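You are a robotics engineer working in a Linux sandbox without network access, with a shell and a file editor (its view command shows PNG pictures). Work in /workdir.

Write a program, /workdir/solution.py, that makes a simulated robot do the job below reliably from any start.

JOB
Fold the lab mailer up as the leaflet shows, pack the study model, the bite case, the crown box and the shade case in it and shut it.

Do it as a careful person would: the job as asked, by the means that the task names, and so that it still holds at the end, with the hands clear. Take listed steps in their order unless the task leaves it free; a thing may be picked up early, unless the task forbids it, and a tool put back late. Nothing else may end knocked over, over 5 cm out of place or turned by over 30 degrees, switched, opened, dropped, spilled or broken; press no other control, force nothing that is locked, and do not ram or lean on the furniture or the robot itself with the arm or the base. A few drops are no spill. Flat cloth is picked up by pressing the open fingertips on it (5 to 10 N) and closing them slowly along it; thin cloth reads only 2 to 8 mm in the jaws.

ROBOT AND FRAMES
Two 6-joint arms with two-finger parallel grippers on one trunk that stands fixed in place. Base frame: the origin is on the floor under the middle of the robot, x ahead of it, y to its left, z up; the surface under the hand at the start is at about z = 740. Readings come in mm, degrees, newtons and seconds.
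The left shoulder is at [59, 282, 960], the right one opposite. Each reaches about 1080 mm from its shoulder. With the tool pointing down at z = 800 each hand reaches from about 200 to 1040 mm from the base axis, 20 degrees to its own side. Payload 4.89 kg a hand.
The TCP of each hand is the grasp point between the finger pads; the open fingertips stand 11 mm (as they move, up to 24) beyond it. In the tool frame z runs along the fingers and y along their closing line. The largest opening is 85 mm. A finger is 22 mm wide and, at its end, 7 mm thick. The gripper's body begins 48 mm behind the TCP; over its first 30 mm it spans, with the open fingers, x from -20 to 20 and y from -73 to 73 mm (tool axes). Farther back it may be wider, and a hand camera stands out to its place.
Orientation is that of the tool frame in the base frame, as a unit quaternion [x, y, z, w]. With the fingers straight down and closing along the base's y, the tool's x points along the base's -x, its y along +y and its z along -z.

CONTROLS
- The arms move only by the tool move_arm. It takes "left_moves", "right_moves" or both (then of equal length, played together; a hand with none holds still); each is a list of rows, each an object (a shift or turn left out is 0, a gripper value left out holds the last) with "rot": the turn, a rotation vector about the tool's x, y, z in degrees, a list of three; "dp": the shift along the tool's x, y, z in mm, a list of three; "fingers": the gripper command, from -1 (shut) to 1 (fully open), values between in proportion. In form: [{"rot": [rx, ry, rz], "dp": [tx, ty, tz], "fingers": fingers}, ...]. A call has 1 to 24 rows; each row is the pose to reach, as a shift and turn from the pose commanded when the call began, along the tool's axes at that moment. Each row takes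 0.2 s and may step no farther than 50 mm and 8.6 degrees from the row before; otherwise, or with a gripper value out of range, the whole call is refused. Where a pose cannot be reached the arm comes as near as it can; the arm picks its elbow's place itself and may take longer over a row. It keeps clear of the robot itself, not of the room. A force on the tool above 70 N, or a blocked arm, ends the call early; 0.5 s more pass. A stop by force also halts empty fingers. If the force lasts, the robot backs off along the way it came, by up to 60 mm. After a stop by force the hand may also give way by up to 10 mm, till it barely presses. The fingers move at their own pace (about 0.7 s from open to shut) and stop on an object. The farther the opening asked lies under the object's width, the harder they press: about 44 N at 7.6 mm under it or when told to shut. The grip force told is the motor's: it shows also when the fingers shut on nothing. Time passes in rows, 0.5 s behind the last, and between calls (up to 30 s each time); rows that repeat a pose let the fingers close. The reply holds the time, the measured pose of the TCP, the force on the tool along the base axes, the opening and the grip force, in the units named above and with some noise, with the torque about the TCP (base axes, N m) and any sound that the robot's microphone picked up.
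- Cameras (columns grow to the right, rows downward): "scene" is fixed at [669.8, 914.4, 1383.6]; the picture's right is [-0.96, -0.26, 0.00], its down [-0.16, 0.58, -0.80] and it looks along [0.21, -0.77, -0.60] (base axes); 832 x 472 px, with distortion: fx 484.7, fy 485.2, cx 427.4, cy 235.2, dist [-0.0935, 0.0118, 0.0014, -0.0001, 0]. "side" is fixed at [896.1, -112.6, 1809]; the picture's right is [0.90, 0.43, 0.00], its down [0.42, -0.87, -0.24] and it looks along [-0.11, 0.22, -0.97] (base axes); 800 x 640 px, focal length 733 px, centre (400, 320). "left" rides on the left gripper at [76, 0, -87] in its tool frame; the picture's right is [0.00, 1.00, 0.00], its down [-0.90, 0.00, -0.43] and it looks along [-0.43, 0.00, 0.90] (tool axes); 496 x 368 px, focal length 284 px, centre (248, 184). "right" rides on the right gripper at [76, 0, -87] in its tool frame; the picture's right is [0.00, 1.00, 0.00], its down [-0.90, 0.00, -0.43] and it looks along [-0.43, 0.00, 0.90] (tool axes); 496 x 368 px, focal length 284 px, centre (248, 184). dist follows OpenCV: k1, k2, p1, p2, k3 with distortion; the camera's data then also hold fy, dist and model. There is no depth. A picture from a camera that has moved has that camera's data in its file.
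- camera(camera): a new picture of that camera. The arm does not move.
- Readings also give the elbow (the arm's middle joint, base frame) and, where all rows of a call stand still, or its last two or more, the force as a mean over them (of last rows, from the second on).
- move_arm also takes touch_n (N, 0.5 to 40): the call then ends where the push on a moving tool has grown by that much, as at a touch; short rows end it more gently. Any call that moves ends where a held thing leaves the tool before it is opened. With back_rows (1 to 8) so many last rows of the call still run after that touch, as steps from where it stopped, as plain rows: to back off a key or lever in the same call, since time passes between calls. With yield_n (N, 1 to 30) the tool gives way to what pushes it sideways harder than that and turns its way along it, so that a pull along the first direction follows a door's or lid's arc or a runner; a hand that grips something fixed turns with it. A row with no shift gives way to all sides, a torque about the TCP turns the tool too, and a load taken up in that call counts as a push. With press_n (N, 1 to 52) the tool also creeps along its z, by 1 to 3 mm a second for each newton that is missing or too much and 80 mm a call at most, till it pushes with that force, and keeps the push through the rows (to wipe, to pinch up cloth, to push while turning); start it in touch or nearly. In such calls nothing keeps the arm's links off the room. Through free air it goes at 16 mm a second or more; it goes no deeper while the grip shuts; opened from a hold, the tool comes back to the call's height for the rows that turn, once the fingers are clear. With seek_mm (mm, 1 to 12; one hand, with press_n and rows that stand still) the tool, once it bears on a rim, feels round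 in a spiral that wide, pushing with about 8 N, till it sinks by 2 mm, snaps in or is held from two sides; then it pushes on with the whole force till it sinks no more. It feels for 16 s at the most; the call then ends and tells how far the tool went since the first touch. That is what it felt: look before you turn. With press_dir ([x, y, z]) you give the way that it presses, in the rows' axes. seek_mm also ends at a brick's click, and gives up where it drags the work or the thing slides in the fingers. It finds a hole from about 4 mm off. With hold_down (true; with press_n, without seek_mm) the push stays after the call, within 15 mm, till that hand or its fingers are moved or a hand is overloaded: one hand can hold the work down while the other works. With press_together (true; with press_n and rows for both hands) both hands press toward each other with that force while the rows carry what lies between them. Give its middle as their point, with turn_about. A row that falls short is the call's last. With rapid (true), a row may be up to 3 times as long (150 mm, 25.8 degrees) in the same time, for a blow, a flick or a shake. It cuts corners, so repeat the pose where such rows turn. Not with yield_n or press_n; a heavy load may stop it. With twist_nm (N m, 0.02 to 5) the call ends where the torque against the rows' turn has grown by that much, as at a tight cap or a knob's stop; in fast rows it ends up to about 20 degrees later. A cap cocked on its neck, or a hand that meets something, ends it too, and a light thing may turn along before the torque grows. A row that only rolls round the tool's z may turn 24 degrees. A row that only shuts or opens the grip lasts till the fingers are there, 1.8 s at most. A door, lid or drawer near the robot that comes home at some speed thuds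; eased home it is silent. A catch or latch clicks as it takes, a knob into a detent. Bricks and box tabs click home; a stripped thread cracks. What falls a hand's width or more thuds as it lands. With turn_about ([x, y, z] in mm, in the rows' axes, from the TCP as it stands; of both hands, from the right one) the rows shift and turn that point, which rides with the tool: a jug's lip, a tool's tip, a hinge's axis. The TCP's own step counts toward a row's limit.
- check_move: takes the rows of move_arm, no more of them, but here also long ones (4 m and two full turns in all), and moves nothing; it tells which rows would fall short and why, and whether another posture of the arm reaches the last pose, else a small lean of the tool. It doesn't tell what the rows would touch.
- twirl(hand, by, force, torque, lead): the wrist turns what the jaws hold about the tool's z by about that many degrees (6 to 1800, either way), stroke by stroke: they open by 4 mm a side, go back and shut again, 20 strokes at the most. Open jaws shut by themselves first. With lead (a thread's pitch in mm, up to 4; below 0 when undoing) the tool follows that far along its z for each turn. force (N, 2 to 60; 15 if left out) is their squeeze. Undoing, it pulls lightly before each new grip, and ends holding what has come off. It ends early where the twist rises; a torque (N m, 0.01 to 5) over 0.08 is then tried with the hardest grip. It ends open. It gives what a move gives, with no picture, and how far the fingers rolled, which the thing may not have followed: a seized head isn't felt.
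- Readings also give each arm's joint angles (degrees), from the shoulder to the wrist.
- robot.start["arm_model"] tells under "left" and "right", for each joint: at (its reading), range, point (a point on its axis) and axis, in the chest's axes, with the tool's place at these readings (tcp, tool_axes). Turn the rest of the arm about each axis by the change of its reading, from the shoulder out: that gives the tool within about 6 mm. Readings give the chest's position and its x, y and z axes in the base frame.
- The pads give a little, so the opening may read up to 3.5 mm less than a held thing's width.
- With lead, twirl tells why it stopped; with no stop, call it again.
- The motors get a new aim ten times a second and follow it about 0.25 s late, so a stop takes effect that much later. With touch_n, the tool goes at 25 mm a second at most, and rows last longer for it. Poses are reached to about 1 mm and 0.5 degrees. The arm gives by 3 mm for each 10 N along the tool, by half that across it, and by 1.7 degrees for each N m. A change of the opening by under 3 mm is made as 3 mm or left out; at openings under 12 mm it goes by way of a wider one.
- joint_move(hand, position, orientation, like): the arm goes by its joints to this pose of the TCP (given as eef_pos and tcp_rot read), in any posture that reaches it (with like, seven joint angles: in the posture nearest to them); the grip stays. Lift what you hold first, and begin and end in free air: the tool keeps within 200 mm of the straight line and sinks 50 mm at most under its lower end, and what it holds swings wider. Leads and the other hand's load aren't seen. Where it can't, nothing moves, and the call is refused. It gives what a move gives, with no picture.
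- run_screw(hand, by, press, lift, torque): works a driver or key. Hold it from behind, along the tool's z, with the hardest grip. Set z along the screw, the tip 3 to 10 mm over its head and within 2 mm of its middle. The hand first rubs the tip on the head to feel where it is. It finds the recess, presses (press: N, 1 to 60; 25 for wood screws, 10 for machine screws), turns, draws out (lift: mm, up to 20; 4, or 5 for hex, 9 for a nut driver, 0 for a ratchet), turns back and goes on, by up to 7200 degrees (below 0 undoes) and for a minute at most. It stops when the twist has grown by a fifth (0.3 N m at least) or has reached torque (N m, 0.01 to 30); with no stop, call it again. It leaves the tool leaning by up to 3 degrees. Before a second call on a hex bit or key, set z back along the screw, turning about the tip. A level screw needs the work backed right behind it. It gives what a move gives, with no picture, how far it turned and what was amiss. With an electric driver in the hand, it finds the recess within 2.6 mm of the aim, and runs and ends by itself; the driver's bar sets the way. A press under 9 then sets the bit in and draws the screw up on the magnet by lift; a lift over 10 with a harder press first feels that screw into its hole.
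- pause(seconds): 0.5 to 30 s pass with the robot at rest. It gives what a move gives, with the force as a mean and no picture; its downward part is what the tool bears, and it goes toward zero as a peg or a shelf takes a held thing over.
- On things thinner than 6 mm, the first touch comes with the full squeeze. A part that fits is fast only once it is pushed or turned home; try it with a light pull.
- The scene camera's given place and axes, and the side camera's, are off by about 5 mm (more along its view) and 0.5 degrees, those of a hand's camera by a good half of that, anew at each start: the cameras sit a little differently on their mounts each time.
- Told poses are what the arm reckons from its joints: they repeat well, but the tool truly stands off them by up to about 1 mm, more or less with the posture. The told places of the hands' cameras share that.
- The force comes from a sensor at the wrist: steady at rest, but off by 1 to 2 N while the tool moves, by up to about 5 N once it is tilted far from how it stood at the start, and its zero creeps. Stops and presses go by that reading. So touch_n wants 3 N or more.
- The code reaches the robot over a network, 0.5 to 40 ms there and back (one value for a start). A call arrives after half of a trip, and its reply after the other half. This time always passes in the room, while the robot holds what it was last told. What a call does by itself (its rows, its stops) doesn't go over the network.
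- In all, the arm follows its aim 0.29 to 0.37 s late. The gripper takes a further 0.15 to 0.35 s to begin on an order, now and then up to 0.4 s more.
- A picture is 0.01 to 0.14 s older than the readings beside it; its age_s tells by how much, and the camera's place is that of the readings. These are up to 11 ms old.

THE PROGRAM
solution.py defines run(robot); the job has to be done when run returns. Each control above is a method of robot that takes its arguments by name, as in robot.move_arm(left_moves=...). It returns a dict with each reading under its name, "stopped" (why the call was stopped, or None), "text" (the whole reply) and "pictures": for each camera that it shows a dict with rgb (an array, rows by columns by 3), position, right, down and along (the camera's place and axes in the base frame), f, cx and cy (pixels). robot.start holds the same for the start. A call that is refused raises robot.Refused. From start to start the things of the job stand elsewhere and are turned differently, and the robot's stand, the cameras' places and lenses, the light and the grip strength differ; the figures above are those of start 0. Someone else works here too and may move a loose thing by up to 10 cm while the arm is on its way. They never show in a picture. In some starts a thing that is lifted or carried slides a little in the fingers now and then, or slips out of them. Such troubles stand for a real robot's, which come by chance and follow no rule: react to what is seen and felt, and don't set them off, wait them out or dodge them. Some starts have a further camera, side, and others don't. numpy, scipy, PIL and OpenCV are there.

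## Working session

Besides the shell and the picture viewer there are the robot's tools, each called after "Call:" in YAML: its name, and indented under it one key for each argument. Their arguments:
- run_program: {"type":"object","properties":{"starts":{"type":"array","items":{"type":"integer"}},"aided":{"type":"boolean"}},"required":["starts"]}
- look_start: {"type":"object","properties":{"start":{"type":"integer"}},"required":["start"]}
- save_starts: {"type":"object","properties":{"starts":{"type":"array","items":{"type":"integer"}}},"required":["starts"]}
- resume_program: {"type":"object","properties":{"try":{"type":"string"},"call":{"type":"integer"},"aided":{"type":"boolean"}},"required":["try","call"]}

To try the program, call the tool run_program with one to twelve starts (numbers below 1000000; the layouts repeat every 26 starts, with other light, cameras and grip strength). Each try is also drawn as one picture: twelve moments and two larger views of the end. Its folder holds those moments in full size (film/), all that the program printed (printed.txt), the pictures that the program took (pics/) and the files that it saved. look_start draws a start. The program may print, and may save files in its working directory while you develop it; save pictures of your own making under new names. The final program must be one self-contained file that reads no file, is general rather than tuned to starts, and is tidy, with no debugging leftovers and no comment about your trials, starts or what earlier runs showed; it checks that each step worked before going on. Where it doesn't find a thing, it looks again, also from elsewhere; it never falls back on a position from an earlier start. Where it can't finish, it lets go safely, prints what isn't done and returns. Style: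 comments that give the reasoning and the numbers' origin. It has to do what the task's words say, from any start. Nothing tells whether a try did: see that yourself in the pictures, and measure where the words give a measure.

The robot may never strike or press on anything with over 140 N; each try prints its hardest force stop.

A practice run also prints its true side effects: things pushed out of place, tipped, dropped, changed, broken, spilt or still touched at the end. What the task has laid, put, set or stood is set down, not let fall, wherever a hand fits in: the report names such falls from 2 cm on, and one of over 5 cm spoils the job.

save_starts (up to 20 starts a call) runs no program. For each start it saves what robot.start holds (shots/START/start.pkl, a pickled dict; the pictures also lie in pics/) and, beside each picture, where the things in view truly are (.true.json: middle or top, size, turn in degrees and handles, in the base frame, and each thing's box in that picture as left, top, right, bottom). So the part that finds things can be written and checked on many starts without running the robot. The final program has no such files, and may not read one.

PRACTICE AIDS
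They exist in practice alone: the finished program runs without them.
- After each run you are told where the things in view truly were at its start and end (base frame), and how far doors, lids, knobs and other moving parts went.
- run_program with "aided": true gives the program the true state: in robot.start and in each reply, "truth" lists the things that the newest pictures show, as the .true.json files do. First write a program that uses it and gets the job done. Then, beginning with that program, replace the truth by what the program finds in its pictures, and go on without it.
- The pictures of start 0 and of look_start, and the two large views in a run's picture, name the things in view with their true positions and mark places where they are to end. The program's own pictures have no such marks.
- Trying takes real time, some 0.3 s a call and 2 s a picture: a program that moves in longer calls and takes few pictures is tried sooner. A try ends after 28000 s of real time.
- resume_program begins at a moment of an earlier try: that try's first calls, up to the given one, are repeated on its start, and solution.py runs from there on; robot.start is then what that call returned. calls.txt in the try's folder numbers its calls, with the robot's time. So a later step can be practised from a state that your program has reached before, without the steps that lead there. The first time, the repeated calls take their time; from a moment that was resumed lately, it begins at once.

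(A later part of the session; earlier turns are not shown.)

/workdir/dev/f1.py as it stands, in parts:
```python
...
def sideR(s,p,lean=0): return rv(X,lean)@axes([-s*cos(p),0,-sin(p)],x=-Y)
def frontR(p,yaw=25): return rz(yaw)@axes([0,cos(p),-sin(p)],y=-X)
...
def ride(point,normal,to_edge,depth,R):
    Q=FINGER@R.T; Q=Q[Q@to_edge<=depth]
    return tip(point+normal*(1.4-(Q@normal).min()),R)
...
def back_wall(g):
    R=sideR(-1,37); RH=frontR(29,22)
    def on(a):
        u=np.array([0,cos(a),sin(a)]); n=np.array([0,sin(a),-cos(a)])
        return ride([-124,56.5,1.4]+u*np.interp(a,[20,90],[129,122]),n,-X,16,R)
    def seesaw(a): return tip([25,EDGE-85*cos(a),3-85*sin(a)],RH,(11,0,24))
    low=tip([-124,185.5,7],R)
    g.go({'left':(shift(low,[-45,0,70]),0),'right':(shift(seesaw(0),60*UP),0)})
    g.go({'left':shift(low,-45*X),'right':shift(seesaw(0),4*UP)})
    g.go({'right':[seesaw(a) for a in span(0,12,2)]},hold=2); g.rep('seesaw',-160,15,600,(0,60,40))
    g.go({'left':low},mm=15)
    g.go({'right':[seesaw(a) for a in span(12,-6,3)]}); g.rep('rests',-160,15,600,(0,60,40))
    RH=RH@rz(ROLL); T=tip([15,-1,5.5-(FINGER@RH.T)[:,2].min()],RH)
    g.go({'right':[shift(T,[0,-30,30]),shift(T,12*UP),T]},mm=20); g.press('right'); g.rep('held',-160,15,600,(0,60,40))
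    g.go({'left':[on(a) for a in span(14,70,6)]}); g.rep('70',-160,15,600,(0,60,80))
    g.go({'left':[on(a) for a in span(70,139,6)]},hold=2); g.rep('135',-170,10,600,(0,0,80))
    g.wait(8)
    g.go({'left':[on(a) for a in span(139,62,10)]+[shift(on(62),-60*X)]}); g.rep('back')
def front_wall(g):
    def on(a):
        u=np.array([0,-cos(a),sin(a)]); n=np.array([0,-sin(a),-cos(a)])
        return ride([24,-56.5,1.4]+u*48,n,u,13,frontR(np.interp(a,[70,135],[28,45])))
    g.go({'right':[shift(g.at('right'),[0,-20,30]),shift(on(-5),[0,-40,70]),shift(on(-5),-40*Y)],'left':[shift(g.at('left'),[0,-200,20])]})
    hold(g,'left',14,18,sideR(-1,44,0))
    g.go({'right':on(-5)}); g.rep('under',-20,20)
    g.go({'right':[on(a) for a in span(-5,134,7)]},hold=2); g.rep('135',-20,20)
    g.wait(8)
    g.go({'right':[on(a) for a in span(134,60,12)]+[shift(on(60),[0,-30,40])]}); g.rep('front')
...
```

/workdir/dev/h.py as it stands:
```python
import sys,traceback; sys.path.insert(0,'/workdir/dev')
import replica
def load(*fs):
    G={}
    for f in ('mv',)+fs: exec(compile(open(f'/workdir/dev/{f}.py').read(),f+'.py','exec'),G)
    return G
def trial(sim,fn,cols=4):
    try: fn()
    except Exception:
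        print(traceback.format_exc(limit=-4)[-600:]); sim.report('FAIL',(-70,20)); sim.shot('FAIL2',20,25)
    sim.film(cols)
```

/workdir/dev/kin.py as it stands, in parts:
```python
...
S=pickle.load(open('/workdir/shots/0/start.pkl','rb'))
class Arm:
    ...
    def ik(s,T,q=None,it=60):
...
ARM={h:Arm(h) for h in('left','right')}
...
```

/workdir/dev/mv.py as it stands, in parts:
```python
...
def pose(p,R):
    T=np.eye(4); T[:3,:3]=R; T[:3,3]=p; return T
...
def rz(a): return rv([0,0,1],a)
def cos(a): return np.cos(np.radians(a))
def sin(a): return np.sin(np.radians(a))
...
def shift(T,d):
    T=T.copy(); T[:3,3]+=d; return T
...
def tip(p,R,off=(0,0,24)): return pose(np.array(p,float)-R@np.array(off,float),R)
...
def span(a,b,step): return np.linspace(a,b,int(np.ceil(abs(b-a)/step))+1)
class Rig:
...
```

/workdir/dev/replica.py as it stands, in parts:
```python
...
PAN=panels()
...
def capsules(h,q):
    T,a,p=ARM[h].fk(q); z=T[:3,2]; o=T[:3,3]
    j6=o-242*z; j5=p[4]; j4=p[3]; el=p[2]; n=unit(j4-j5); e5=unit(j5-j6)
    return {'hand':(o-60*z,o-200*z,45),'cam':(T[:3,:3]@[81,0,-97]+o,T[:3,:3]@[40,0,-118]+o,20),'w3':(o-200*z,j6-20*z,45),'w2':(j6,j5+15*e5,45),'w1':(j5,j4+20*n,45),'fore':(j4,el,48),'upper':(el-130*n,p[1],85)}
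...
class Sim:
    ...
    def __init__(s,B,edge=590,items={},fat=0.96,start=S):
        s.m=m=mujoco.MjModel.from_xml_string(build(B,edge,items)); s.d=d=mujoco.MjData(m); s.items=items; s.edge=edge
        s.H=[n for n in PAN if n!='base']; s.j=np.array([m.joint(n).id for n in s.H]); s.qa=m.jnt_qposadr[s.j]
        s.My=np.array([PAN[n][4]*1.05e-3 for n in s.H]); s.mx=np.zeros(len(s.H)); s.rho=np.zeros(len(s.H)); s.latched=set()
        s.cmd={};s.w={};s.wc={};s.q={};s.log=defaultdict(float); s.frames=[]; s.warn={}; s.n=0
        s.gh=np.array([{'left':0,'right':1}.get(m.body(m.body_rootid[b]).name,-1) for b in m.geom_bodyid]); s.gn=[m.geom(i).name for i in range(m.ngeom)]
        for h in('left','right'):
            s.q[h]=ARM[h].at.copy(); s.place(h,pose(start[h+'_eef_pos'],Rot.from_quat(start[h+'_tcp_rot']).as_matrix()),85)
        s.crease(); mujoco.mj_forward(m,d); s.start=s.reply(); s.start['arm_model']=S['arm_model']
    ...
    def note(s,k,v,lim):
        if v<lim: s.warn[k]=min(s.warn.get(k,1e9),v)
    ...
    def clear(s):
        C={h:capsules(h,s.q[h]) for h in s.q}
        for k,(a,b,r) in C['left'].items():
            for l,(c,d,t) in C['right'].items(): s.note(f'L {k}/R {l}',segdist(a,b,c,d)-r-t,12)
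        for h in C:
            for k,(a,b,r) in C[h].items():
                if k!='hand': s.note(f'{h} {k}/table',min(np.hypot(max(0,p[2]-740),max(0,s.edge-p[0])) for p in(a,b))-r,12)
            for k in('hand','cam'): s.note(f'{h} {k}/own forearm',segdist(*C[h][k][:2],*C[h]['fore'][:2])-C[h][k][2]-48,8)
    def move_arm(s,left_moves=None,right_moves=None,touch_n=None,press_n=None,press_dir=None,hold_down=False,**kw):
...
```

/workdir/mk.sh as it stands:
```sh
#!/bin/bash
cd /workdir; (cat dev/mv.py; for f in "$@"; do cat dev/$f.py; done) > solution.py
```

View /workdir/runs/018_start23/film.png

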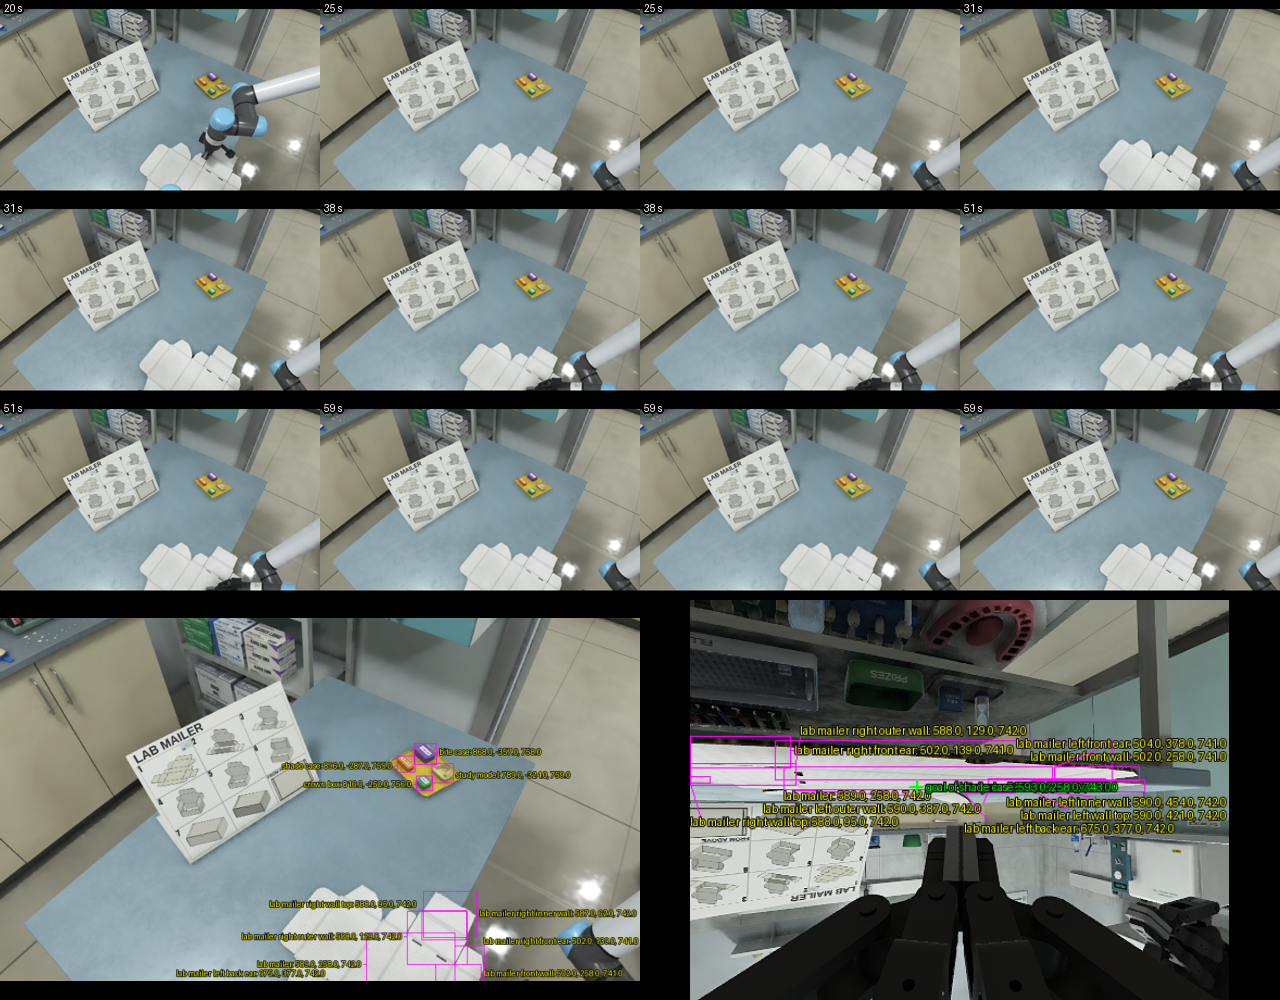

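```bash
cd /workdir && ls runs/018_start23 runs/018_start23/film runs/018_start23/pics; cat runs/018_start23/calls.txt | cut -c1-200 | tail -20; cat dev/kin.py
```

```text
runs/018_start23:
calls.txt
film
film.png
pics
printed.txt
solution.py

runs/018_start23/film:
00_20s.png
01_25s.png
02_25s.png
03_31s.png
04_31s.png
05_38s.png
06_38s.png
07_51s.png
08_51s.png
09_59s.png
10_59s.png
11_59s.png

runs/018_start23/pics:
015_side.json
015_side.png
031_side.json
031_side.png
5 11.4 s move_arm
6 13.1 s move_arm
7 18.6 s move_arm
8 19.9 s move_arm
9 21.1 s move_arm
10 21.2 s camera
11 23.9 s move_arm
12 25.2 s move_arm
13 27.6 s move_arm
14 28.9 s move_arm
15 31.0 s move_arm
16 33.1 s move_arm
17 34.6 s move_arm
18 38.3 s move_arm
19 42.0 s move_arm
20 50.5 s pause
21 53.4 s move_arm
22 53.5 s camera
23 55.4 s move_arm
24 59.0 s move_arm
import sys; sys.path.insert(0,'/workdir/dev')
from lib import *
S=pickle.load(open('/workdir/shots/0/start.pkl','rb'))
class Arm:
    def __init__(s,h,st=S):
        m=st['arm_model'][h]; k=[0,1,3,4,5,6]
        s.at=np.array(m['at'])[k]; s.ax=np.array([unit(m['axis'][i]) for i in k]); s.pt=np.array(m['point'])[k]+np.array(st['chest position'])
        s.rng=np.array(m['range'])[k]; s.T0=pose(np.array(m['tcp'])+st['chest position'],Rot.from_matrix(np.array(m['tool_axes']).T).as_matrix())
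    def fk(s,q):
        R=np.eye(3); t=np.zeros(3); axs=[];pts=[]
        Rs=Rot.from_rotvec(s.ax*np.radians(q-s.at)[:,None]).as_matrix()
        for i in range(6):
            axs.append(R@s.ax[i]); pts.append(R@s.pt[i]+t)
            t=t+R@(s.pt[i]-Rs[i]@s.pt[i]); R=R@Rs[i]
        return pose(t,R)@s.T0,np.array(axs),np.array(pts)
    def ik(s,T,q=None,it=60):
        q=np.array(s.at if q is None else q,float)
        for i in range(it):
            C,a,p=s.fk(q)
            e=np.r_[(T[:3,3]-C[:3,3])/300,Rot.from_matrix(T[:3,:3]@C[:3,:3].T).as_rotvec()]
            if np.abs(e).max()<3e-4: break
            J=np.vstack([np.cross(a,C[:3,3]-p).T/300,a.T])
            d=np.linalg.solve(J.T@J+1e-3*np.eye(6),J.T@e); d*=min(1,0.3/np.abs(d).max())
            q=np.clip(q+np.degrees(d),s.rng[:,0],s.rng[:,1])
        return q,gap(s.fk(q)[0],T)
ARM={h:Arm(h) for h in('left','right')}
if __name__=='__main__':
    print(ARM['left'].fk(np.array([3.8, 38.5, 72.6, 152.4, 88.8, 1.2]))[0], Rot.from_quat([0.026, 0.935, -0.026, 0.352]).as_matrix())
    for y in (0,100,200,300,400):
        for x in (600,700,800,900):
            o=[]
            for tilt in(0,20,40,60):
                z=rv([1,0,0],tilt)@[0,0,-1]
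                q,g=ARM['right'].ik(pose([x,y,760],axes(z,x=[-1,0,0])))
                o.append('%3.0f'%q[2] if g[0]<1 else '  -')
            print(x,y,o)
```

```bash
cd /workdir && cat > dev/t0.py <<'E'
from h import *
G=load('f1'); globals().update(G)
from kin import ARM,S
import json
print(json.dumps(S['arm_model']['left']))
B=pose([589,258,740],rz(-90))
a=-5
u=np.array([0,-cos(a),sin(a)]); n=np.array([0,-sin(a),-cos(a)])
T=ride([24,-56.5,1.4]+u*48,n,u,13,frontR(28))
for TT in (shift(T,[0,-40,70]),shift(T,-40*Y)):
    q,gp=ARM['right'].ik(B@TT); print(q,gp)
    for k,v in replica.capsules('right',q).items(): print(k,v)
E
python dev/t0.py
```

```text
{"at": [0.61, 16.2, 0.01, 86.55, 102.71, 89.98, 0.57], "range": [[-170.0, 170.0], [-95.0, 112.0], [0.0, 0.0], [2.0, 164.0], [-66.0, 273.0], [-170.0, 170.0], [-175.0, 175.0]], "point": [[60.0, 420.0, 0.0], [58.5, 282.0, 0.0], [58.5, 282.0, 0.0], [178.5, 411.7, 408.1], [560.8, 407.7, 321.6], [559.5, 280.7, 321.6], [659.4, 279.6, 221.6]], "axis": [[0.0, 0.0, -1.0], [0.0106, 0.9999, 0.0], [0.0, 0.0, 0.0], [0.0106, 0.9999, 0.0], [-0.0106, -0.9999, 0.0], [0.9999, -0.0106, -0.0006], [0.0006, 0.0003, 1.0]], "slides": [false, false, false, false, false, false, false], "tcp": [659.3, 279.6, 79.5], "tool_axes": [[-1.0, 0.0006, 0.0006], [0.0006, 1.0, -0.0003], [-0.0006, -0.0003, -1.0]]}
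[ 59.3  58.   99.3 214.5 119.8  17.7] (np.float64(0.000699597803172066), np.float64(0.00010977334731928712))
hand (array([379.6, 202.7, 822.3]), array([267.6, 150.4, 888. ]), 45)
cam (array([315.5, 172.8, 768.1]), array([316.2, 173.1, 814.2]), 20)
w3 (array([267.6, 150.4, 888. ]), array([218. , 127.3, 917.1]), 45)
w2 (array([234. , 134.7, 907.7]), array([202.1,  81.3, 811. ]), 45)
w1 (array([206.3,  88.2, 823.7]), array([332.6,  13.2, 823.7]), 45)
fore (array([315.4,  23.4, 823.7]), array([ 238.1, -106.7, 1185.3]), 48)
upper (array([ 126.3,  -40.3, 1185.3]), array([ -58.7, -349.5,  960.1]), 85)
[ 59.3  66.9  95.2 219.3 119.8  17.7] (np.float64(0.01681134298912021), np.float64(0.0009856544181735835))
hand (array([379.6, 202.6, 752.3]), array([267.6, 150.4, 818. ]), 45)
cam (array([315.5, 172.8, 698.1]), array([316.2, 173.1, 744.2]), 20)
w3 (array([267.6, 150.4, 818. ]), array([218. , 127.3, 847.1]), 45)
w2 (array([234. , 134.7, 837.7]), array([202.1,  81.3, 741. ]), 45)
w1 (array([206.3,  88.2, 753.7]), array([332.6,  13.1, 753.7]), 45)
fore (array([315.4,  23.4, 753.7]), array([ 253.7,  -80.4, 1126.6]), 48)
upper (array([ 142. ,  -14. , 1126.6]), array([ -58.7, -349.5,  960.1]), 85)
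```

View /workdir/runs/018_start23/pics/031_side.png

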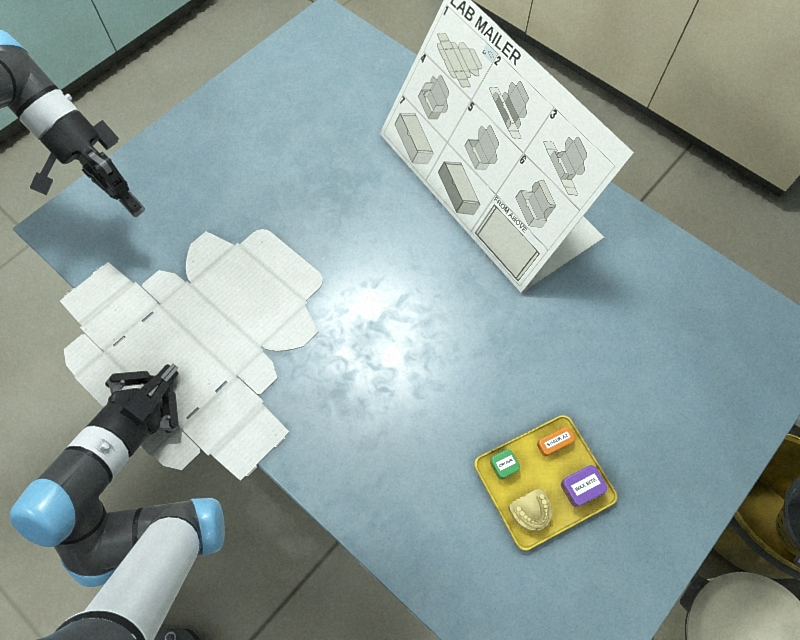

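```bash
cd /workdir && python - <<'E'
s=open('dev/replica.py').read()
s=s.replace("""            for k in('hand','cam'): s.note""","""            for k in('w3','w2','w1'): s.note(f'{h} {k}/pedestal',min(np.hypot(p[0],p[1]) for p in C[h][k][:2])-222,15)
            for k in('hand','cam'): s.note""")
s=s.replace("s.My=np.array([PAN[n][4]*1.05e-3 for n in s.H])","s.My=np.array([PAN[n][4]*1.05e-3*(.8 if 'wing' in n else 1) for n in s.H])")
open('dev/replica.py','w').write(s)
s=open('dev/f1.py').read()
s=s.replace("return ride([-124,56.5,1.4]+u*np.interp(a,[20,90],[129,122]),n,-X,16,R)","return ride([-66,56.5,1.4]+u*np.interp(a,[20,90],[188,182]),n,-X,16.5,R)")
s=s.replace("low=tip([-124,185.5,7],R)","low=tip([-66,244,7],R)")
s=s.replace("span(70,139,6)","span(70,143,6)").replace("span(139,62,10)","span(143,62,10)")
s=s.replace("frontR(np.interp(a,[70,135],[28,45]))","frontR(np.interp(a,[70,135],[28,45]),np.interp(a,[20,70],[45,25]))")
s=s.replace("shift(on(-5),[0,-40,70]),shift(on(-5),-40*Y)","shift(on(-5),[20,-28,70]),shift(on(-5),[20,-28,0])")
open('dev/f1.py','w').write(s)
E
cat > dev/t1.py <<'E'
from h import *
G=load('f1'); globals().update(G)
B=pose([587,260,740],rz(-90))
sim=replica.Sim(B,570)
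g=Rig(sim); g.B=B
def f():
    back_wall(g); front_wall(g)
trial(sim,f)
E
python dev/t1.py 2>&1 | cut -c1-260
```

```text
== seesaw t=6 [586.4 260.  744.8] yaw -90.0 
     touch: R pad > front wall 1
== rests t=9 [586.7 260.  743.6] yaw -90.0 
     touch: R pad > front wall 0, L backing > tuck flap 0
== held t=11 [587.  260.  741.4] yaw -90.0 BW=7/7 lid=5/5
     touch: L backing > tuck flap 1, R pad > base 35
== 70 t=14 [586.9 260.  741.3] yaw -90.1 BW=65/65 lid=6/9
     touch: R pad > base 42, L backing > tuck flap 2, L pad > tuck flap 1
== 135 t=17 [586.7 260.  743.2] yaw -89.9 BW=120/125 lid=24/24 TF=11/11 LBE=-2/4 RBE=-2/4
     touch: R pad > base 62, L pad > tuck flap 19, R housing > lid 20, L backing > tuck flap 9, R housing > tuck flap 9
== back t=28 [586.9 260.3 741.3] yaw -87.9 BW=70/125 lid=12/27 TF=-0/11 LBE=-0/4 RBE=-0/4
     touch: R pad > base 51, R housing > lid 15, L pad > tuck flap 19, L backing > tuck flap 1, R housing > tuck flap 7
== under t=37 [587.1 260.3 741.4] yaw -87.9 FW=3/3 BW=69/125 lid=12/27 TF=-0/11 LBE=-0/4 RBE=-0/4
     touch: R pad > base 35, L housing > lid 0, L pad > base 18, R coupler > R front ear 9
== 135 t=41 [587.4 260.1 741.4] yaw -87.8 FW=130/130 BW=69/125 lid=12/27 TF=-0/11 LFE=-6/7 LBE=-0/4 RFE=-6/7 RBE=-0/4
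     touch: L pad > base 24, R coupler > R front ear 9, L backing > base 5, L housing > back wall 0, R coupler > front wall 6, R pad > front wall 10
== front t=52 [588.1 260.  741.4] yaw -87.6 FW=76/130 BW=70/125 lid=12/27 TF=-0/11 LFE=-0/7 LBE=-0/4 RFE=-0/7 RBE=-0/4
     touch: L pad > base 18, L backing > base 0, R pad > front wall 10
```

```bash
cd /workdir && python - <<'E'
s=open('dev/f1.py').read()
s=s.replace("return ride([-66,56.5,1.4]+u*np.interp(a,[20,90],[188,182]),n,-X,16.5,R)",
"""Ra=sideR(-1,np.interp(a,[30,80],[37,55]),np.interp(a,[40,80,115,135],[0,-22,-10,0]))
        return ride([np.interp(a,[85,115],[-66,-50]),56.5,1.4]+u*np.interp(a,[20,85,115],[188,182,80]),n,-X,16.5,Ra)""")
s=s.replace("span(70,143,6)","span(70,135,5)").replace("span(143,62,10)]+[shift(on(62),-60*X)]","span(135,60,10)]+[shift(on(60),-60*X)]")
s=s.replace("ride([24,-56.5,1.4]+u*48","ride([-24,-56.5,1.4]+u*48").replace("np.interp(a,[20,70],[45,25])","np.interp(a,[0,40],[38,25])")
s=s.replace("shift(on(-5),[20,-28,70]),shift(on(-5),[20,-28,0])","shift(on(-5),[18,-24,70]),shift(on(-5),[18,-24,0])")
open('dev/f1.py','w').write(s)
E
python dev/t1.py 2>&1 | cut -c1-260
```

```text
== seesaw t=6 [586.4 260.  744.8] yaw -90.0 
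     touch: R pad > front wall 1
== rests t=9 [586.7 260.  743.6] yaw -90.0 
     touch: R pad > front wall 0, L backing > tuck flap 0
== held t=11 [587.  260.  741.4] yaw -90.0 BW=7/7 lid=5/5
     touch: L backing > tuck flap 1, R pad > base 35
== 70 t=14 [586.9 259.9 741.3] yaw -90.1 BW=63/63 lid=6/9
     touch: R pad > base 42, L backing > tuck flap 2, L pad > tuck flap 1
== 135 t=17 [586.7 260.  741.3] yaw -90.0 BW=131/131 lid=5/9 LBE=-8/8 RBE=-8/8
     touch: R pad > base 35, L pad > tuck flap 2, L pad > lid 12, R housing > lid 2
== back t=28 [585.3 260.1 741.4] yaw -89.4 BW=75/131 lid=-0/9 LBE=-0/8 RBE=-0/8
     touch: R pad > base 35, L pad > lid 10, R housing > lid 1
== under t=36 [585.4 260.1 741.4] yaw -89.4 BW=70/131 lid=-0/9 LBE=-0/8 RBE=-0/8
     touch: R pad > base 30, R pad > front wall 1, L housing > lid 0, L pad > base 19, L housing > back wall 1, R coupler > front wall 6
== 135 t=41 [586.1 260.2 741.4] yaw -89.6 FW=132/132 BW=70/131 lid=-0/9 LFE=-8/8 LBE=-0/8 RFE=-8/8 RBE=-0/8
     touch: L pad > base 25, R coupler > front wall 6, L housing > back wall 1, L backing > base 3, R pad > front wall 11
     WARN: L cam/R hand 11
== front t=51 [586.9 260.2 741.4] yaw -89.7 FW=76/132 BW=71/131 lid=-0/9 LFE=-0/8 LBE=-0/8 RFE=-0/8 RBE=-0/8
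     touch: L pad > base 18, L backing > base 1, R pad > front wall 11, L housing > back wall 0
     WARN: L cam/R hand 11
```

```bash
cd /workdir && sed -i "s/hold(g,'left',14,18,sideR(-1,44,0))/hold(g,'left',14,12,sideR(-1,44,0))/" dev/f1.py && python dev/t1.py 2>&1 | tail -9 | cut -c1-260
```

```text
     touch: R pad > base 35, L pad > lid 10, R housing > lid 1
== under t=36 [585.4 260.1 741.4] yaw -89.4 BW=75/131 lid=-0/9 LBE=-0/8 RBE=-0/8
     touch: R pad > base 30, R pad > front wall 1, L pad > base 17, R coupler > front wall 6
== 135 t=41 [585.7 260.  741.4] yaw -89.4 FW=132/132 BW=75/131 lid=-0/9 LFE=-8/8 LBE=-0/8 RFE=-8/8 RBE=-0/8
     touch: L pad > base 23, R coupler > front wall 6, R pad > front wall 12, L backing > base 4
     WARN: L cam/R hand 10
== front t=51 [586.5 260.1 741.4] yaw -89.6 FW=77/132 BW=75/131 lid=-0/9 LFE=-0/8 LBE=-0/8 RFE=-0/8 RBE=-0/8
     touch: L pad > base 19, R pad > front wall 11, L backing > base 1
     WARN: L cam/R hand 10
```

View /workdir/v/sim.png

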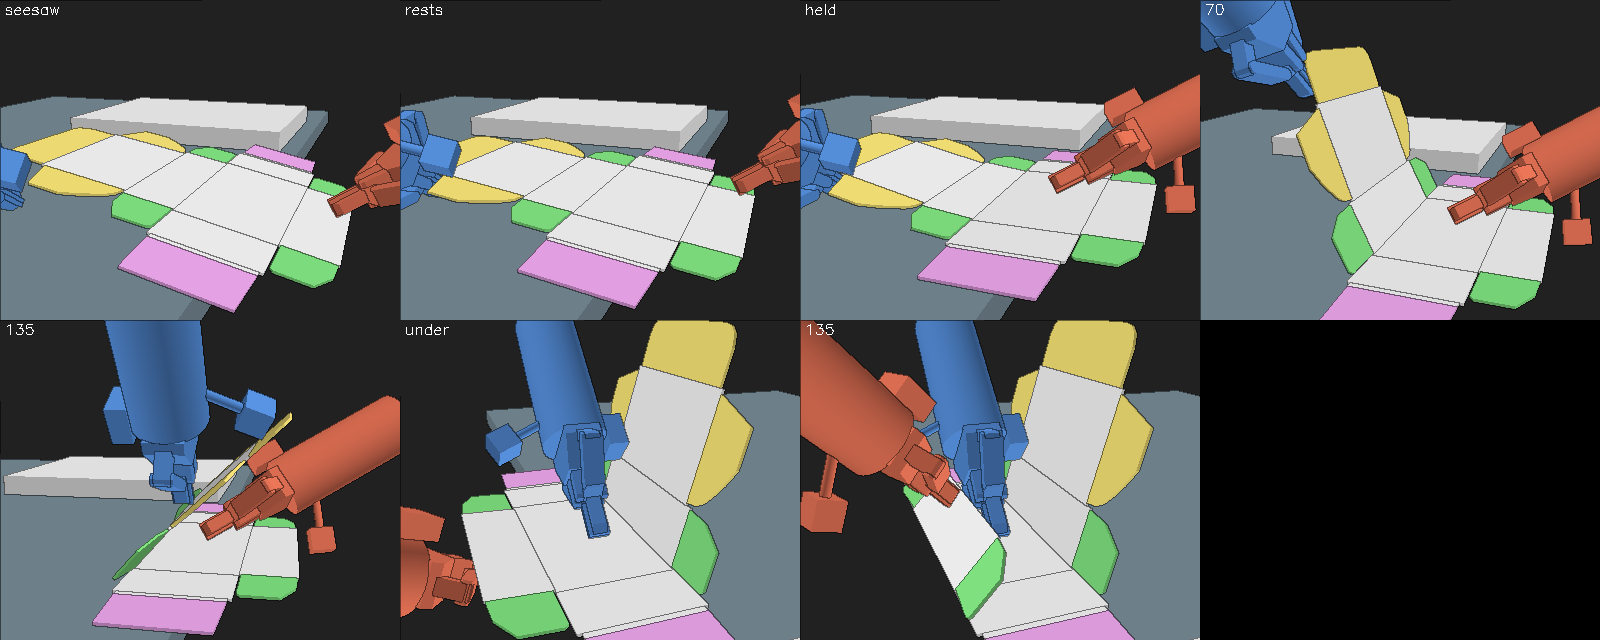

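```bash
cd /workdir && sed -i "s/np.interp(a,\[0,40\],\[38,25\])/np.interp(a,[0,40],[28,25])/; s/shift(on(-5),\[18,-24,70\]),shift(on(-5),\[18,-24,0\])/shift(on(-5),[18,-26,70]),shift(on(-5),[18,-26,0])/" dev/f1.py && python dev/t1.py 2>&1 | tail -9 | cut -c1-260; ./mk.sh f1 x1
```

```text
     touch: R pad > base 35, L pad > lid 10, R housing > lid 1
== under t=36 [585.3 260.1 741.4] yaw -89.4 BW=75/131 lid=-0/9 LBE=-0/8 RBE=-0/8
     touch: R pad > base 30, L pad > base 17
== 135 t=41 [585.6 260.  741.4] yaw -89.4 FW=132/132 BW=75/131 lid=-0/9 LFE=-8/8 LBE=-0/8 RFE=-8/8 RBE=-0/8
     touch: L pad > base 22, R pad > front wall 12, L backing > base 4
     WARN: L cam/R hand 10
== front t=51 [586.4 260.1 741.4] yaw -89.6 FW=77/132 BW=75/131 lid=-0/9 LFE=-0/8 LBE=-0/8 RFE=-0/8 RBE=-0/8
     touch: L pad > base 18, R pad > front wall 11, L backing > base 0
     WARN: L cam/R hand 10
```

Call:
resume_program:
  try: "016_start23"
  call: 9
  aided: true

```text
start 23: the program crashed; ended at 180 s after 63 calls; force stops 0; side effects: lab mailer right front ear is still touched; lab mailer right back ear is still touched; lab mailer left side is still touched; lab mailer left inner is still touched; picture: runs/019_start23/film.png
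truly, at the start (base frame, mm): lab mailer middle [737.0, 18.0, 741.0], turned -109.0 degrees; study model middle [789.0, -324.0, 759.0], turned -22.0 degrees; lab mailer inside top [741.0, 17.0, 743.0], turned -109.0 degrees; bite case middle [868.0, -357.0, 758.0], turned -22.0 degrees; crown box middle [816.0, -250.0, 756.0], turned -22.0 degrees; shade case middle [896.0, -287.0, 755.0], turned -22.0 degrees; lab mailer front wall middle [655.0, 46.0, 741.0], turned to 0.0 degrees (shut 90.0, open 0.0); lab mailer left front ear middle [695.0, 159.0, 741.0], turned to -0.0 degrees (shut 90.0, open 0.0); lab mailer right front ear middle [618.0, -68.0, 741.0], turned to -0.0 degrees (shut 90.0, open 0.0); lab mailer left outer wall middle [779.0, 140.0, 741.0], turned to -0.0 degrees (shut 90.0, open 0.0); lab mailer right inner wall middle [675.0, -168.0, 741.0], turned to 0.0 degrees (shut 90.0, open 0.0); lab mailer left wall top middle [789.0, 172.0, 741.0], turned to 0.0 degrees (shut 90.0, open 0.0); lab mailer left inner wall middle [800.0, 204.0, 741.0], turned to 0.0 degrees (shut 90.0, open 0.0); lab mailer right outer wall middle [696.0, -104.0, 741.0], turned to -0.0 degrees (shut 90.0, open 0.0); lab mailer right wall top middle [685.0, -136.0, 741.0], turned to 0.0 degrees (shut 90.0, open 0.0); lab mailer back wall middle [820.0, -10.0, 741.0], turned to -0.0 degrees (shut 90.0, open 0.0)
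truly, at the end (base frame, mm): lab mailer middle [604.0, 256.0, 743.0], turned -102.0 degrees; study model middle [789.0, -324.0, 759.0], turned -22.0 degrees; lab mailer inside top [608.0, 255.0, 744.0], turned -102.0 degrees; bite case middle [868.0, -357.0, 758.0], turned -22.0 degrees; crown box middle [816.0, -250.0, 756.0], turned -22.0 degrees; shade case middle [896.0, -287.0, 755.0], turned -22.0 degrees; lab mailer left wall top middle [621.0, 351.0, 808.0], turned to 28.1 degrees (shut 90.0, open 0.0); lab mailer right front ear middle [550.0, 170.0, 772.0], turned to 90.6 degrees (shut 90.0, open 0.0); lab mailer left front ear middle [589.0, 356.0, 773.0], turned to 89.4 degrees (shut 90.0, open 0.0); lab mailer left inner wall middle [617.0, 327.0, 791.0], turned to 103.0 degrees (shut 90.0, open 0.0); lab mailer right outer wall middle [578.0, 129.0, 742.0], turned to 0.7 degrees (shut 90.0, open 0.0); lab mailer right back ear middle [630.0, 151.0, 781.0], turned to 86.1 degrees (shut 90.0, open 0.0); lab mailer left outer wall middle [623.0, 352.0, 774.0], turned to 88.9 degrees (shut 90.0, open 0.0); lab mailer right wall top middle [571.0, 96.0, 742.0], turned to 0.0 degrees (shut 90.0, open 0.0); lab mailer left back ear middle [668.0, 339.0, 782.0], turned to 89.1 degrees (shut 90.0, open 0.0); lab mailer front wall middle [545.0, 267.0, 771.0], turned to 85.5 degrees (shut 90.0, open 0.0)
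truly, parts that move: lab mailer front wall turns from 90 (shut) to 0 (open) degrees: 0 at the start, -0.3 to 130.7 on the way, 85.5 at the end; lab mailer left front ear turns from 90 (shut) to 0 (open) degrees: -0 at the start, -0 to 159.5 on the way, 89.4 at the end; lab mailer right front ear turns from 90 (shut) to 0 (open) degrees: -0 at the start, -0 to 160.4 on the way, 90.6 at the end; lab mailer left outer wall turns from 90 (shut) to 0 (open) degrees: -0 at the start, -0 to 90.6 on the way, 88.9 at the end; lab mailer right inner wall turns from 90 (shut) to 0 (open) degrees: 0 at the start, 0 to 0 on the way, 0 at the end; lab mailer left wall top turns from 90 (shut) to 0 (open) degrees: 0 at the start, 0 to 44.7 on the way, 28.1 at the end; lab mailer left inner wall turns from 90 (shut) to 0 (open) degrees: 0 at the start, 0 to 108.3 on the way, 103 at the end; lab mailer right outer wall turns from 90 (shut) to 0 (open) degrees: -0 at the start, -0 to 0.9 on the way, 0.7 at the end
RBE=87 RFE=85 | F [-1.7  1.7  0. ] [ 6.1 -6.4 34. ] 0.0 0.0
[48] ears done t=143 [590.0, 259.0, 741.0] -91.0 0 BW=67 FW=71 LBE=87 LFE=84 RBE=87 RFE=85 | F [-1.7  1.7  0. ] [ 6.1 -6.4 34. ] 0.0 0.0
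[52] ears pinched t=150 [589.0, 258.0, 742.0] -90.0 0 BW=67 FW=71 LBE=87 LFE=84 RBE=87 RFE=92 | F [-1.6  2.2  0.4] [ 0.1 -0.6  0.3] 0.0 2.8
[53] ears down t=152 [588.0, 258.0, 744.0] -90.0 8 BW=63 FW=83 LBE=87 LFE=84 RBE=86 RFE=92 | F [-1.7  2.   0.5] [0.2 1.7 6.8] 0.0 2.8
[54] under t=155 [588.0, 258.0, 744.0] -90.0 8 BW=62 FW=84 LBE=87 LFE=84 RBE=86 RFE=92 | F [-2.6  2.4 -0.1] [-0.1  0.2  5.9] 0.0 2.8
[55] up t=159 [608.0, 250.0, 747.0] -104.0 7 BW=62 FW=85 LBE=87 LFE=84 LIW=6 LOW=86 LWT=7 RBE=96 RFE=97 | F [-4.3  2.   0.9] [-0.4  0.5  5.1] 0.0 2.8
[56] opened t=162 [605.0, 251.0, 747.0] -102.0 7 BW=62 FW=85 LBE=87 LFE=84 LIW=4 LOW=85 LWT=5 RBE=95 RFE=97 | F [-3.4  1.8  1.3] [-0.1 -0.1  4.5] 52.0 2.8
[57] 60 t=164 [608.0, 248.0, 746.0] -104.0 7 BW=61 FW=85 LBE=95 LFE=84 LIW=13 LOW=91 LWT=45 RBE=97 RFE=98 | F [-3.5  1.4  2.1] [-0.4  0.1  4.2] 52.0 2.8
[58] vertical t=168 [605.0, 249.0, 745.0] -102.0 6 BW=62 FW=85 LBE=92 LFE=84 LIW=82 LOW=88 LWT=35 RBE=86 RFE=97 | F [1.5 1.1 4.2] [0.2 0.5 4. ] 54.8 2.8
[59] down t=172 [604.0, 250.0, 742.0] -102.0 0 BW=62 FW=82 LBE=90 LFE=84 LIW=105 LOW=89 LWT=29 RBE=86 RFE=96 | F [12.2  6.9 28.7] [-0.4  3.1  6.1] 41.6 2.8
[60] 16 t=175 [604.0, 252.0, 741.0] -102.0 0 BW=62 FW=83 LBE=90 LFE=84 LIW=108 LOW=90 LWT=28 RBE=86 RFE=93 | F [18.6  1.9 35.1] [-0.5  1.8  4.9] 30.0 3.2
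[61] shut t=177 [604.0, 255.0, 741.0] -102.0 0 BW=62 FW=83 LBE=90 LFE=84 LIW=108 LOW=90 LWT=28 RBE=86 RFE=91 | F [19.2  1.6 35.6] [-1.   1.4  4.9] 30.0 3.2
  SHORT 63 ["left hand out of reach, approached as far as the arm can: row 1 (row 1: the arm can't take that pose from this posture; short by 0.0 mm and 3.0 degrees)"]
Traceback (most recent call last):
  File "solution.py", line 200, in run
    rolls(g); g.cam('left'); g.go({'left':30},hold=3); g.rep('open')
                             ~~~~^^^^^^^^^^^^^^^^^^^^
  File "solution.py", line 89, in go
    return s.play(paths,**kw)
           ~~~~~~^^^^^^^^^^^^
  File "solution.py", line 71, in play
    if short: raise SystemError('short')
              ^^^^^^^^^^^^^^^^^^^^^^^^^^
SystemError: short
```

```bash
cd /workdir; cut -c1-220 runs/019_start23/printed.txt | head -45; ls runs/019_start23/pics; cat runs/019_start23/calls.txt | tail -45 | tr '\n' ';'
```

```text
[4] seesaw t=27 [588.0, 258.0, 745.0] -90.0 12  | F [-2.6  1.8  0.6] [-3.7 -2.7  2.1] 0.0 0.0
[6] rests t=31 [588.0, 258.0, 744.0] -90.0 8  | F [-2.6  1.9 -0.1] [-3.8 -2.6  1.1] 0.0 0.0
[8] held t=34 [589.0, 258.0, 741.0] -91.0 0 BW=7 lid=5 | F [-3.6  1.6 -0.7] [ 0.4 -4.9 30.7] 0.0 0.0
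[9] 70 t=38 [589.0, 258.0, 741.0] -91.0 0 BW=60 lid=11 | F [-1.6  2.4  1.5] [ 0.2 -4.6 34.9] 0.0 0.0
[10] 135 t=42 [589.0, 258.0, 741.0] -91.0 0 BW=133 lid=5 | F [-2.1  3.   1.4] [ 0.3 -4.5 34.5] 0.0 0.0
[12] back t=53 [589.0, 258.0, 741.0] -91.0 0 BW=76 | F [-1.4  1.2  1.1] [ 0.7 -4.4 34.8] 0.0 0.0
[13] BW t=53 [589.0, 258.0, 741.0] -91.0 0 BW=76 | F [-1.4  1.2  1.1] [ 0.7 -4.4 34.8] 0.0 0.0
[18] under t=64 [589.0, 258.0, 741.0] -91.0 0 BW=76 | F [ 0.9 -5.4 34.4] [-3.7 -3.4  1.5] 0.0 0.0
[19] 135 t=69 [589.0, 258.0, 741.0] -91.0 0 BW=76 FW=130 | F [ 0.9 -4.8 34.8] [-3.  -4.   4.4] 0.0 0.0
[21] front t=82 [589.0, 258.0, 741.0] -91.0 0 BW=76 FW=77 | F [ 0.7 -4.3 34.6] [-3.8 -3.   1.2] 0.0 0.0
[22] FW t=82 [589.0, 258.0, 741.0] -91.0 0 BW=76 FW=77 | F [ 0.7 -4.3 34.6] [-3.8 -3.   1.2] 0.0 0.0
[28] 90 t=94 [589.0, 258.0, 741.0] -91.0 0 BW=76 FW=77 RBE=91 | F [ 0.2 -6.8 35.3] [-0.7 -1.3  1.3] 0.0 0.0
[29] 165 t=98 [589.0, 258.0, 741.0] -91.0 0 BW=67 FW=77 RBE=163 | F [-0.2 -6.5 35.7] [-1.6 -2.9  0.9] 0.0 0.0
[30] ear t=101 [589.0, 258.0, 741.0] -91.0 0 BW=67 FW=77 RBE=87 | F [ 0.6 -3.4 35.3] [-2.4 -1.2  0.9] 0.0 0.0
[32] 90 t=106 [589.0, 258.0, 741.0] -91.0 0 BW=67 FW=77 RBE=87 RFE=91 | F [ 1.  -3.3 35.5] [-0.8 -1.6  0.3] 0.0 0.0
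[33] 165 t=109 [589.0, 258.0, 741.0] -91.0 0 BW=67 FW=70 RBE=87 RFE=160 | F [ 0.8 -3.4 35.1] [-0.4  0.9  0.8] 0.0 0.0
[34] ear t=112 [589.0, 258.0, 741.0] -91.0 0 BW=67 FW=70 RBE=87 RFE=85 | F [ 0.1 -2.9 35. ] [-2.7 -1.9  1.1] 0.0 0.0
[35] E1 t=112 [589.0, 258.0, 741.0] -91.0 0 BW=67 FW=70 RBE=87 RFE=85 | F [ 0.1 -2.9 35. ] [-2.7 -1.9  1.1] 0.0 0.0
[41] 90 t=126 [589.0, 258.0, 741.0] -91.0 0 BW=75 FW=70 LBE=90 RBE=87 RFE=85 | F [-3.   2.3 -0.4] [ 7.3 -7.8 34.3] 0.0 0.0
[42] 165 t=129 [590.0, 258.0, 741.0] -91.0 0 BW=67 FW=70 LBE=165 RBE=87 RFE=85 | F [-1.2  0.7 -1.2] [ 7.3 -7.7 34.7] 0.0 0.0
[43] ear t=132 [590.0, 258.0, 741.0] -91.0 0 BW=67 FW=70 LBE=87 RBE=87 RFE=85 | F [-1.6  1.8  0.3] [ 7.2 -7.1 34.6] 0.0 0.0
[45] 90 t=137 [590.0, 258.0, 741.0] -91.0 0 BW=67 FW=77 LBE=87 LFE=91 RBE=87 RFE=85 | F [-2.6  1.3 -0.4] [ 6.7 -7.1 34.4] 0.0 0.0
[46] 165 t=140 [590.0, 259.0, 741.0] -91.0 0 BW=67 FW=72 LBE=87 LFE=160 RBE=87 RFE=85 | F [-0.9  0.8  2.4] [ 6.4 -6.9 34.3] 0.0 0.0
[47] ear t=143 [590.0, 259.0, 741.0] -91.0 0 BW=67 FW=71 LBE=87 LFE=84 RBE=87 RFE=85 | F [-1.7  1.7  0. ] [ 6.1 -6.4 34. ] 0.0 0.0
[48] ears done t=143 [590.0, 259.0, 741.0] -91.0 0 BW=67 FW=71 LBE=87 LFE=84 RBE=87 RFE=85 | F [-1.7  1.7  0. ] [ 6.1 -6.4 34. ] 0.0 0.0
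[52] ears pinched t=150 [589.0, 258.0, 742.0] -90.0 0 BW=67 FW=71 LBE=87 LFE=84 RBE=87 RFE=92 | F [-1.6  2.2  0.4] [ 0.1 -0.6  0.3] 0.0 2.8
[53] ears down t=152 [588.0, 258.0, 744.0] -90.0 8 BW=63 FW=83 LBE=87 LFE=84 RBE=86 RFE=92 | F [-1.7  2.   0.5] [0.2 1.7 6.8] 0.0 2.8
[54] under t=155 [588.0, 258.0, 744.0] -90.0 8 BW=62 FW=84 LBE=87 LFE=84 RBE=86 RFE=92 | F [-2.6  2.4 -0.1] [-0.1  0.2  5.9] 0.0 2.8
[55] up t=159 [608.0, 250.0, 747.0] -104.0 7 BW=62 FW=85 LBE=87 LFE=84 LIW=6 LOW=86 LWT=7 RBE=96 RFE=97 | F [-4.3  2.   0.9] [-0.4  0.5  5.1] 0.0 2.8
[56] opened t=162 [605.0, 251.0, 747.0] -102.0 7 BW=62 FW=85 LBE=87 LFE=84 LIW=4 LOW=85 LWT=5 RBE=95 RFE=97 | F [-3.4  1.8  1.3] [-0.1 -0.1  4.5] 52.0 2.8
[57] 60 t=164 [608.0, 248.0, 746.0] -104.0 7 BW=61 FW=85 LBE=95 LFE=84 LIW=13 LOW=91 LWT=45 RBE=97 RFE=98 | F [-3.5  1.4  2.1] [-0.4  0.1  4.2] 52.0 2.8
[58] vertical t=168 [605.0, 249.0, 745.0] -102.0 6 BW=62 FW=85 LBE=92 LFE=84 LIW=82 LOW=88 LWT=35 RBE=86 RFE=97 | F [1.5 1.1 4.2] [0.2 0.5 4. ] 54.8 2.8
[59] down t=172 [604.0, 250.0, 742.0] -102.0 0 BW=62 FW=82 LBE=90 LFE=84 LIW=105 LOW=89 LWT=29 RBE=86 RFE=96 | F [12.2  6.9 28.7] [-0.4  3.1  6.1] 41.6 2.8
[60] 16 t=175 [604.0, 252.0, 741.0] -102.0 0 BW=62 FW=83 LBE=90 LFE=84 LIW=108 LOW=90 LWT=28 RBE=86 RFE=93 | F [18.6  1.9 35.1] [-0.5  1.8  4.9] 30.0 3.2
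[61] shut t=177 [604.0, 255.0, 741.0] -102.0 0 BW=62 FW=83 LBE=90 LFE=84 LIW=108 LOW=90 LWT=28 RBE=86 RFE=91 | F [19.2  1.6 35.6] [-1.   1.4  4.9] 30.0 3.2
  SHORT 63 ["left hand out of reach, approached as far as the arm can: row 1 (row 1: the arm can't take that pose from this posture; short by 0.0 mm and 3.0 degrees)"]
Traceback (most recent call last):
  File "solution.py", line 200, in run
    rolls(g); g.cam('left'); g.go({'left':30},hold=3); g.rep('open')
                             ~~~~^^^^^^^^^^^^^^^^^^^^
  File "solution.py", line 89, in go
015_side.json
015_side.png
031_side.json
031_side.png
043_side.json
043_side.png
061_side.json
061_side.png
078_side.json
078_side.png
095_left.json
095_left.png
28 69.4 s move_arm;29 78.0 s pause;30 81.5 s move_arm;31 81.6 s camera;32 83.5 s move_arm;33 86.0 s move_arm;34 87.5 s move_arm;35 88.9 s move_arm;36 91.2 s move_arm;37 94.1 s move_arm;38 97.8 s move_arm;39 100.6 s move_arm;40 102.7 s move_arm;41 105.6 s move_arm;42 109.1 s move_arm;43 111.9 s move_arm;44 111.9 s camera;45 113.8 s move_arm;46 115.8 s move_arm;47 118.2 s move_arm;48 119.7 s move_arm;49 122.8 s move_arm;50 125.7 s move_arm;51 129.2 s move_arm;52 131.9 s move_arm;53 134.0 s move_arm;54 136.8 s move_arm;55 140.3 s move_arm;56 143.0 s move_arm;57 143.1 s camera;58 145.0 s move_arm;59 146.2 s move_arm;60 147.7 s move_arm;61 150.2 s move_arm;62 152.3 s move_arm;63 155.1 s move_arm;64 159.3 s move_arm;65 161.8 s move_arm;66 164.5 s move_arm;67 167.6 s move_arm;68 171.6 s move_arm;69 175.4 s move_arm;70 177.3 s move_arm;71 177.3 s camera;72 180.4 s move_arm;
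```

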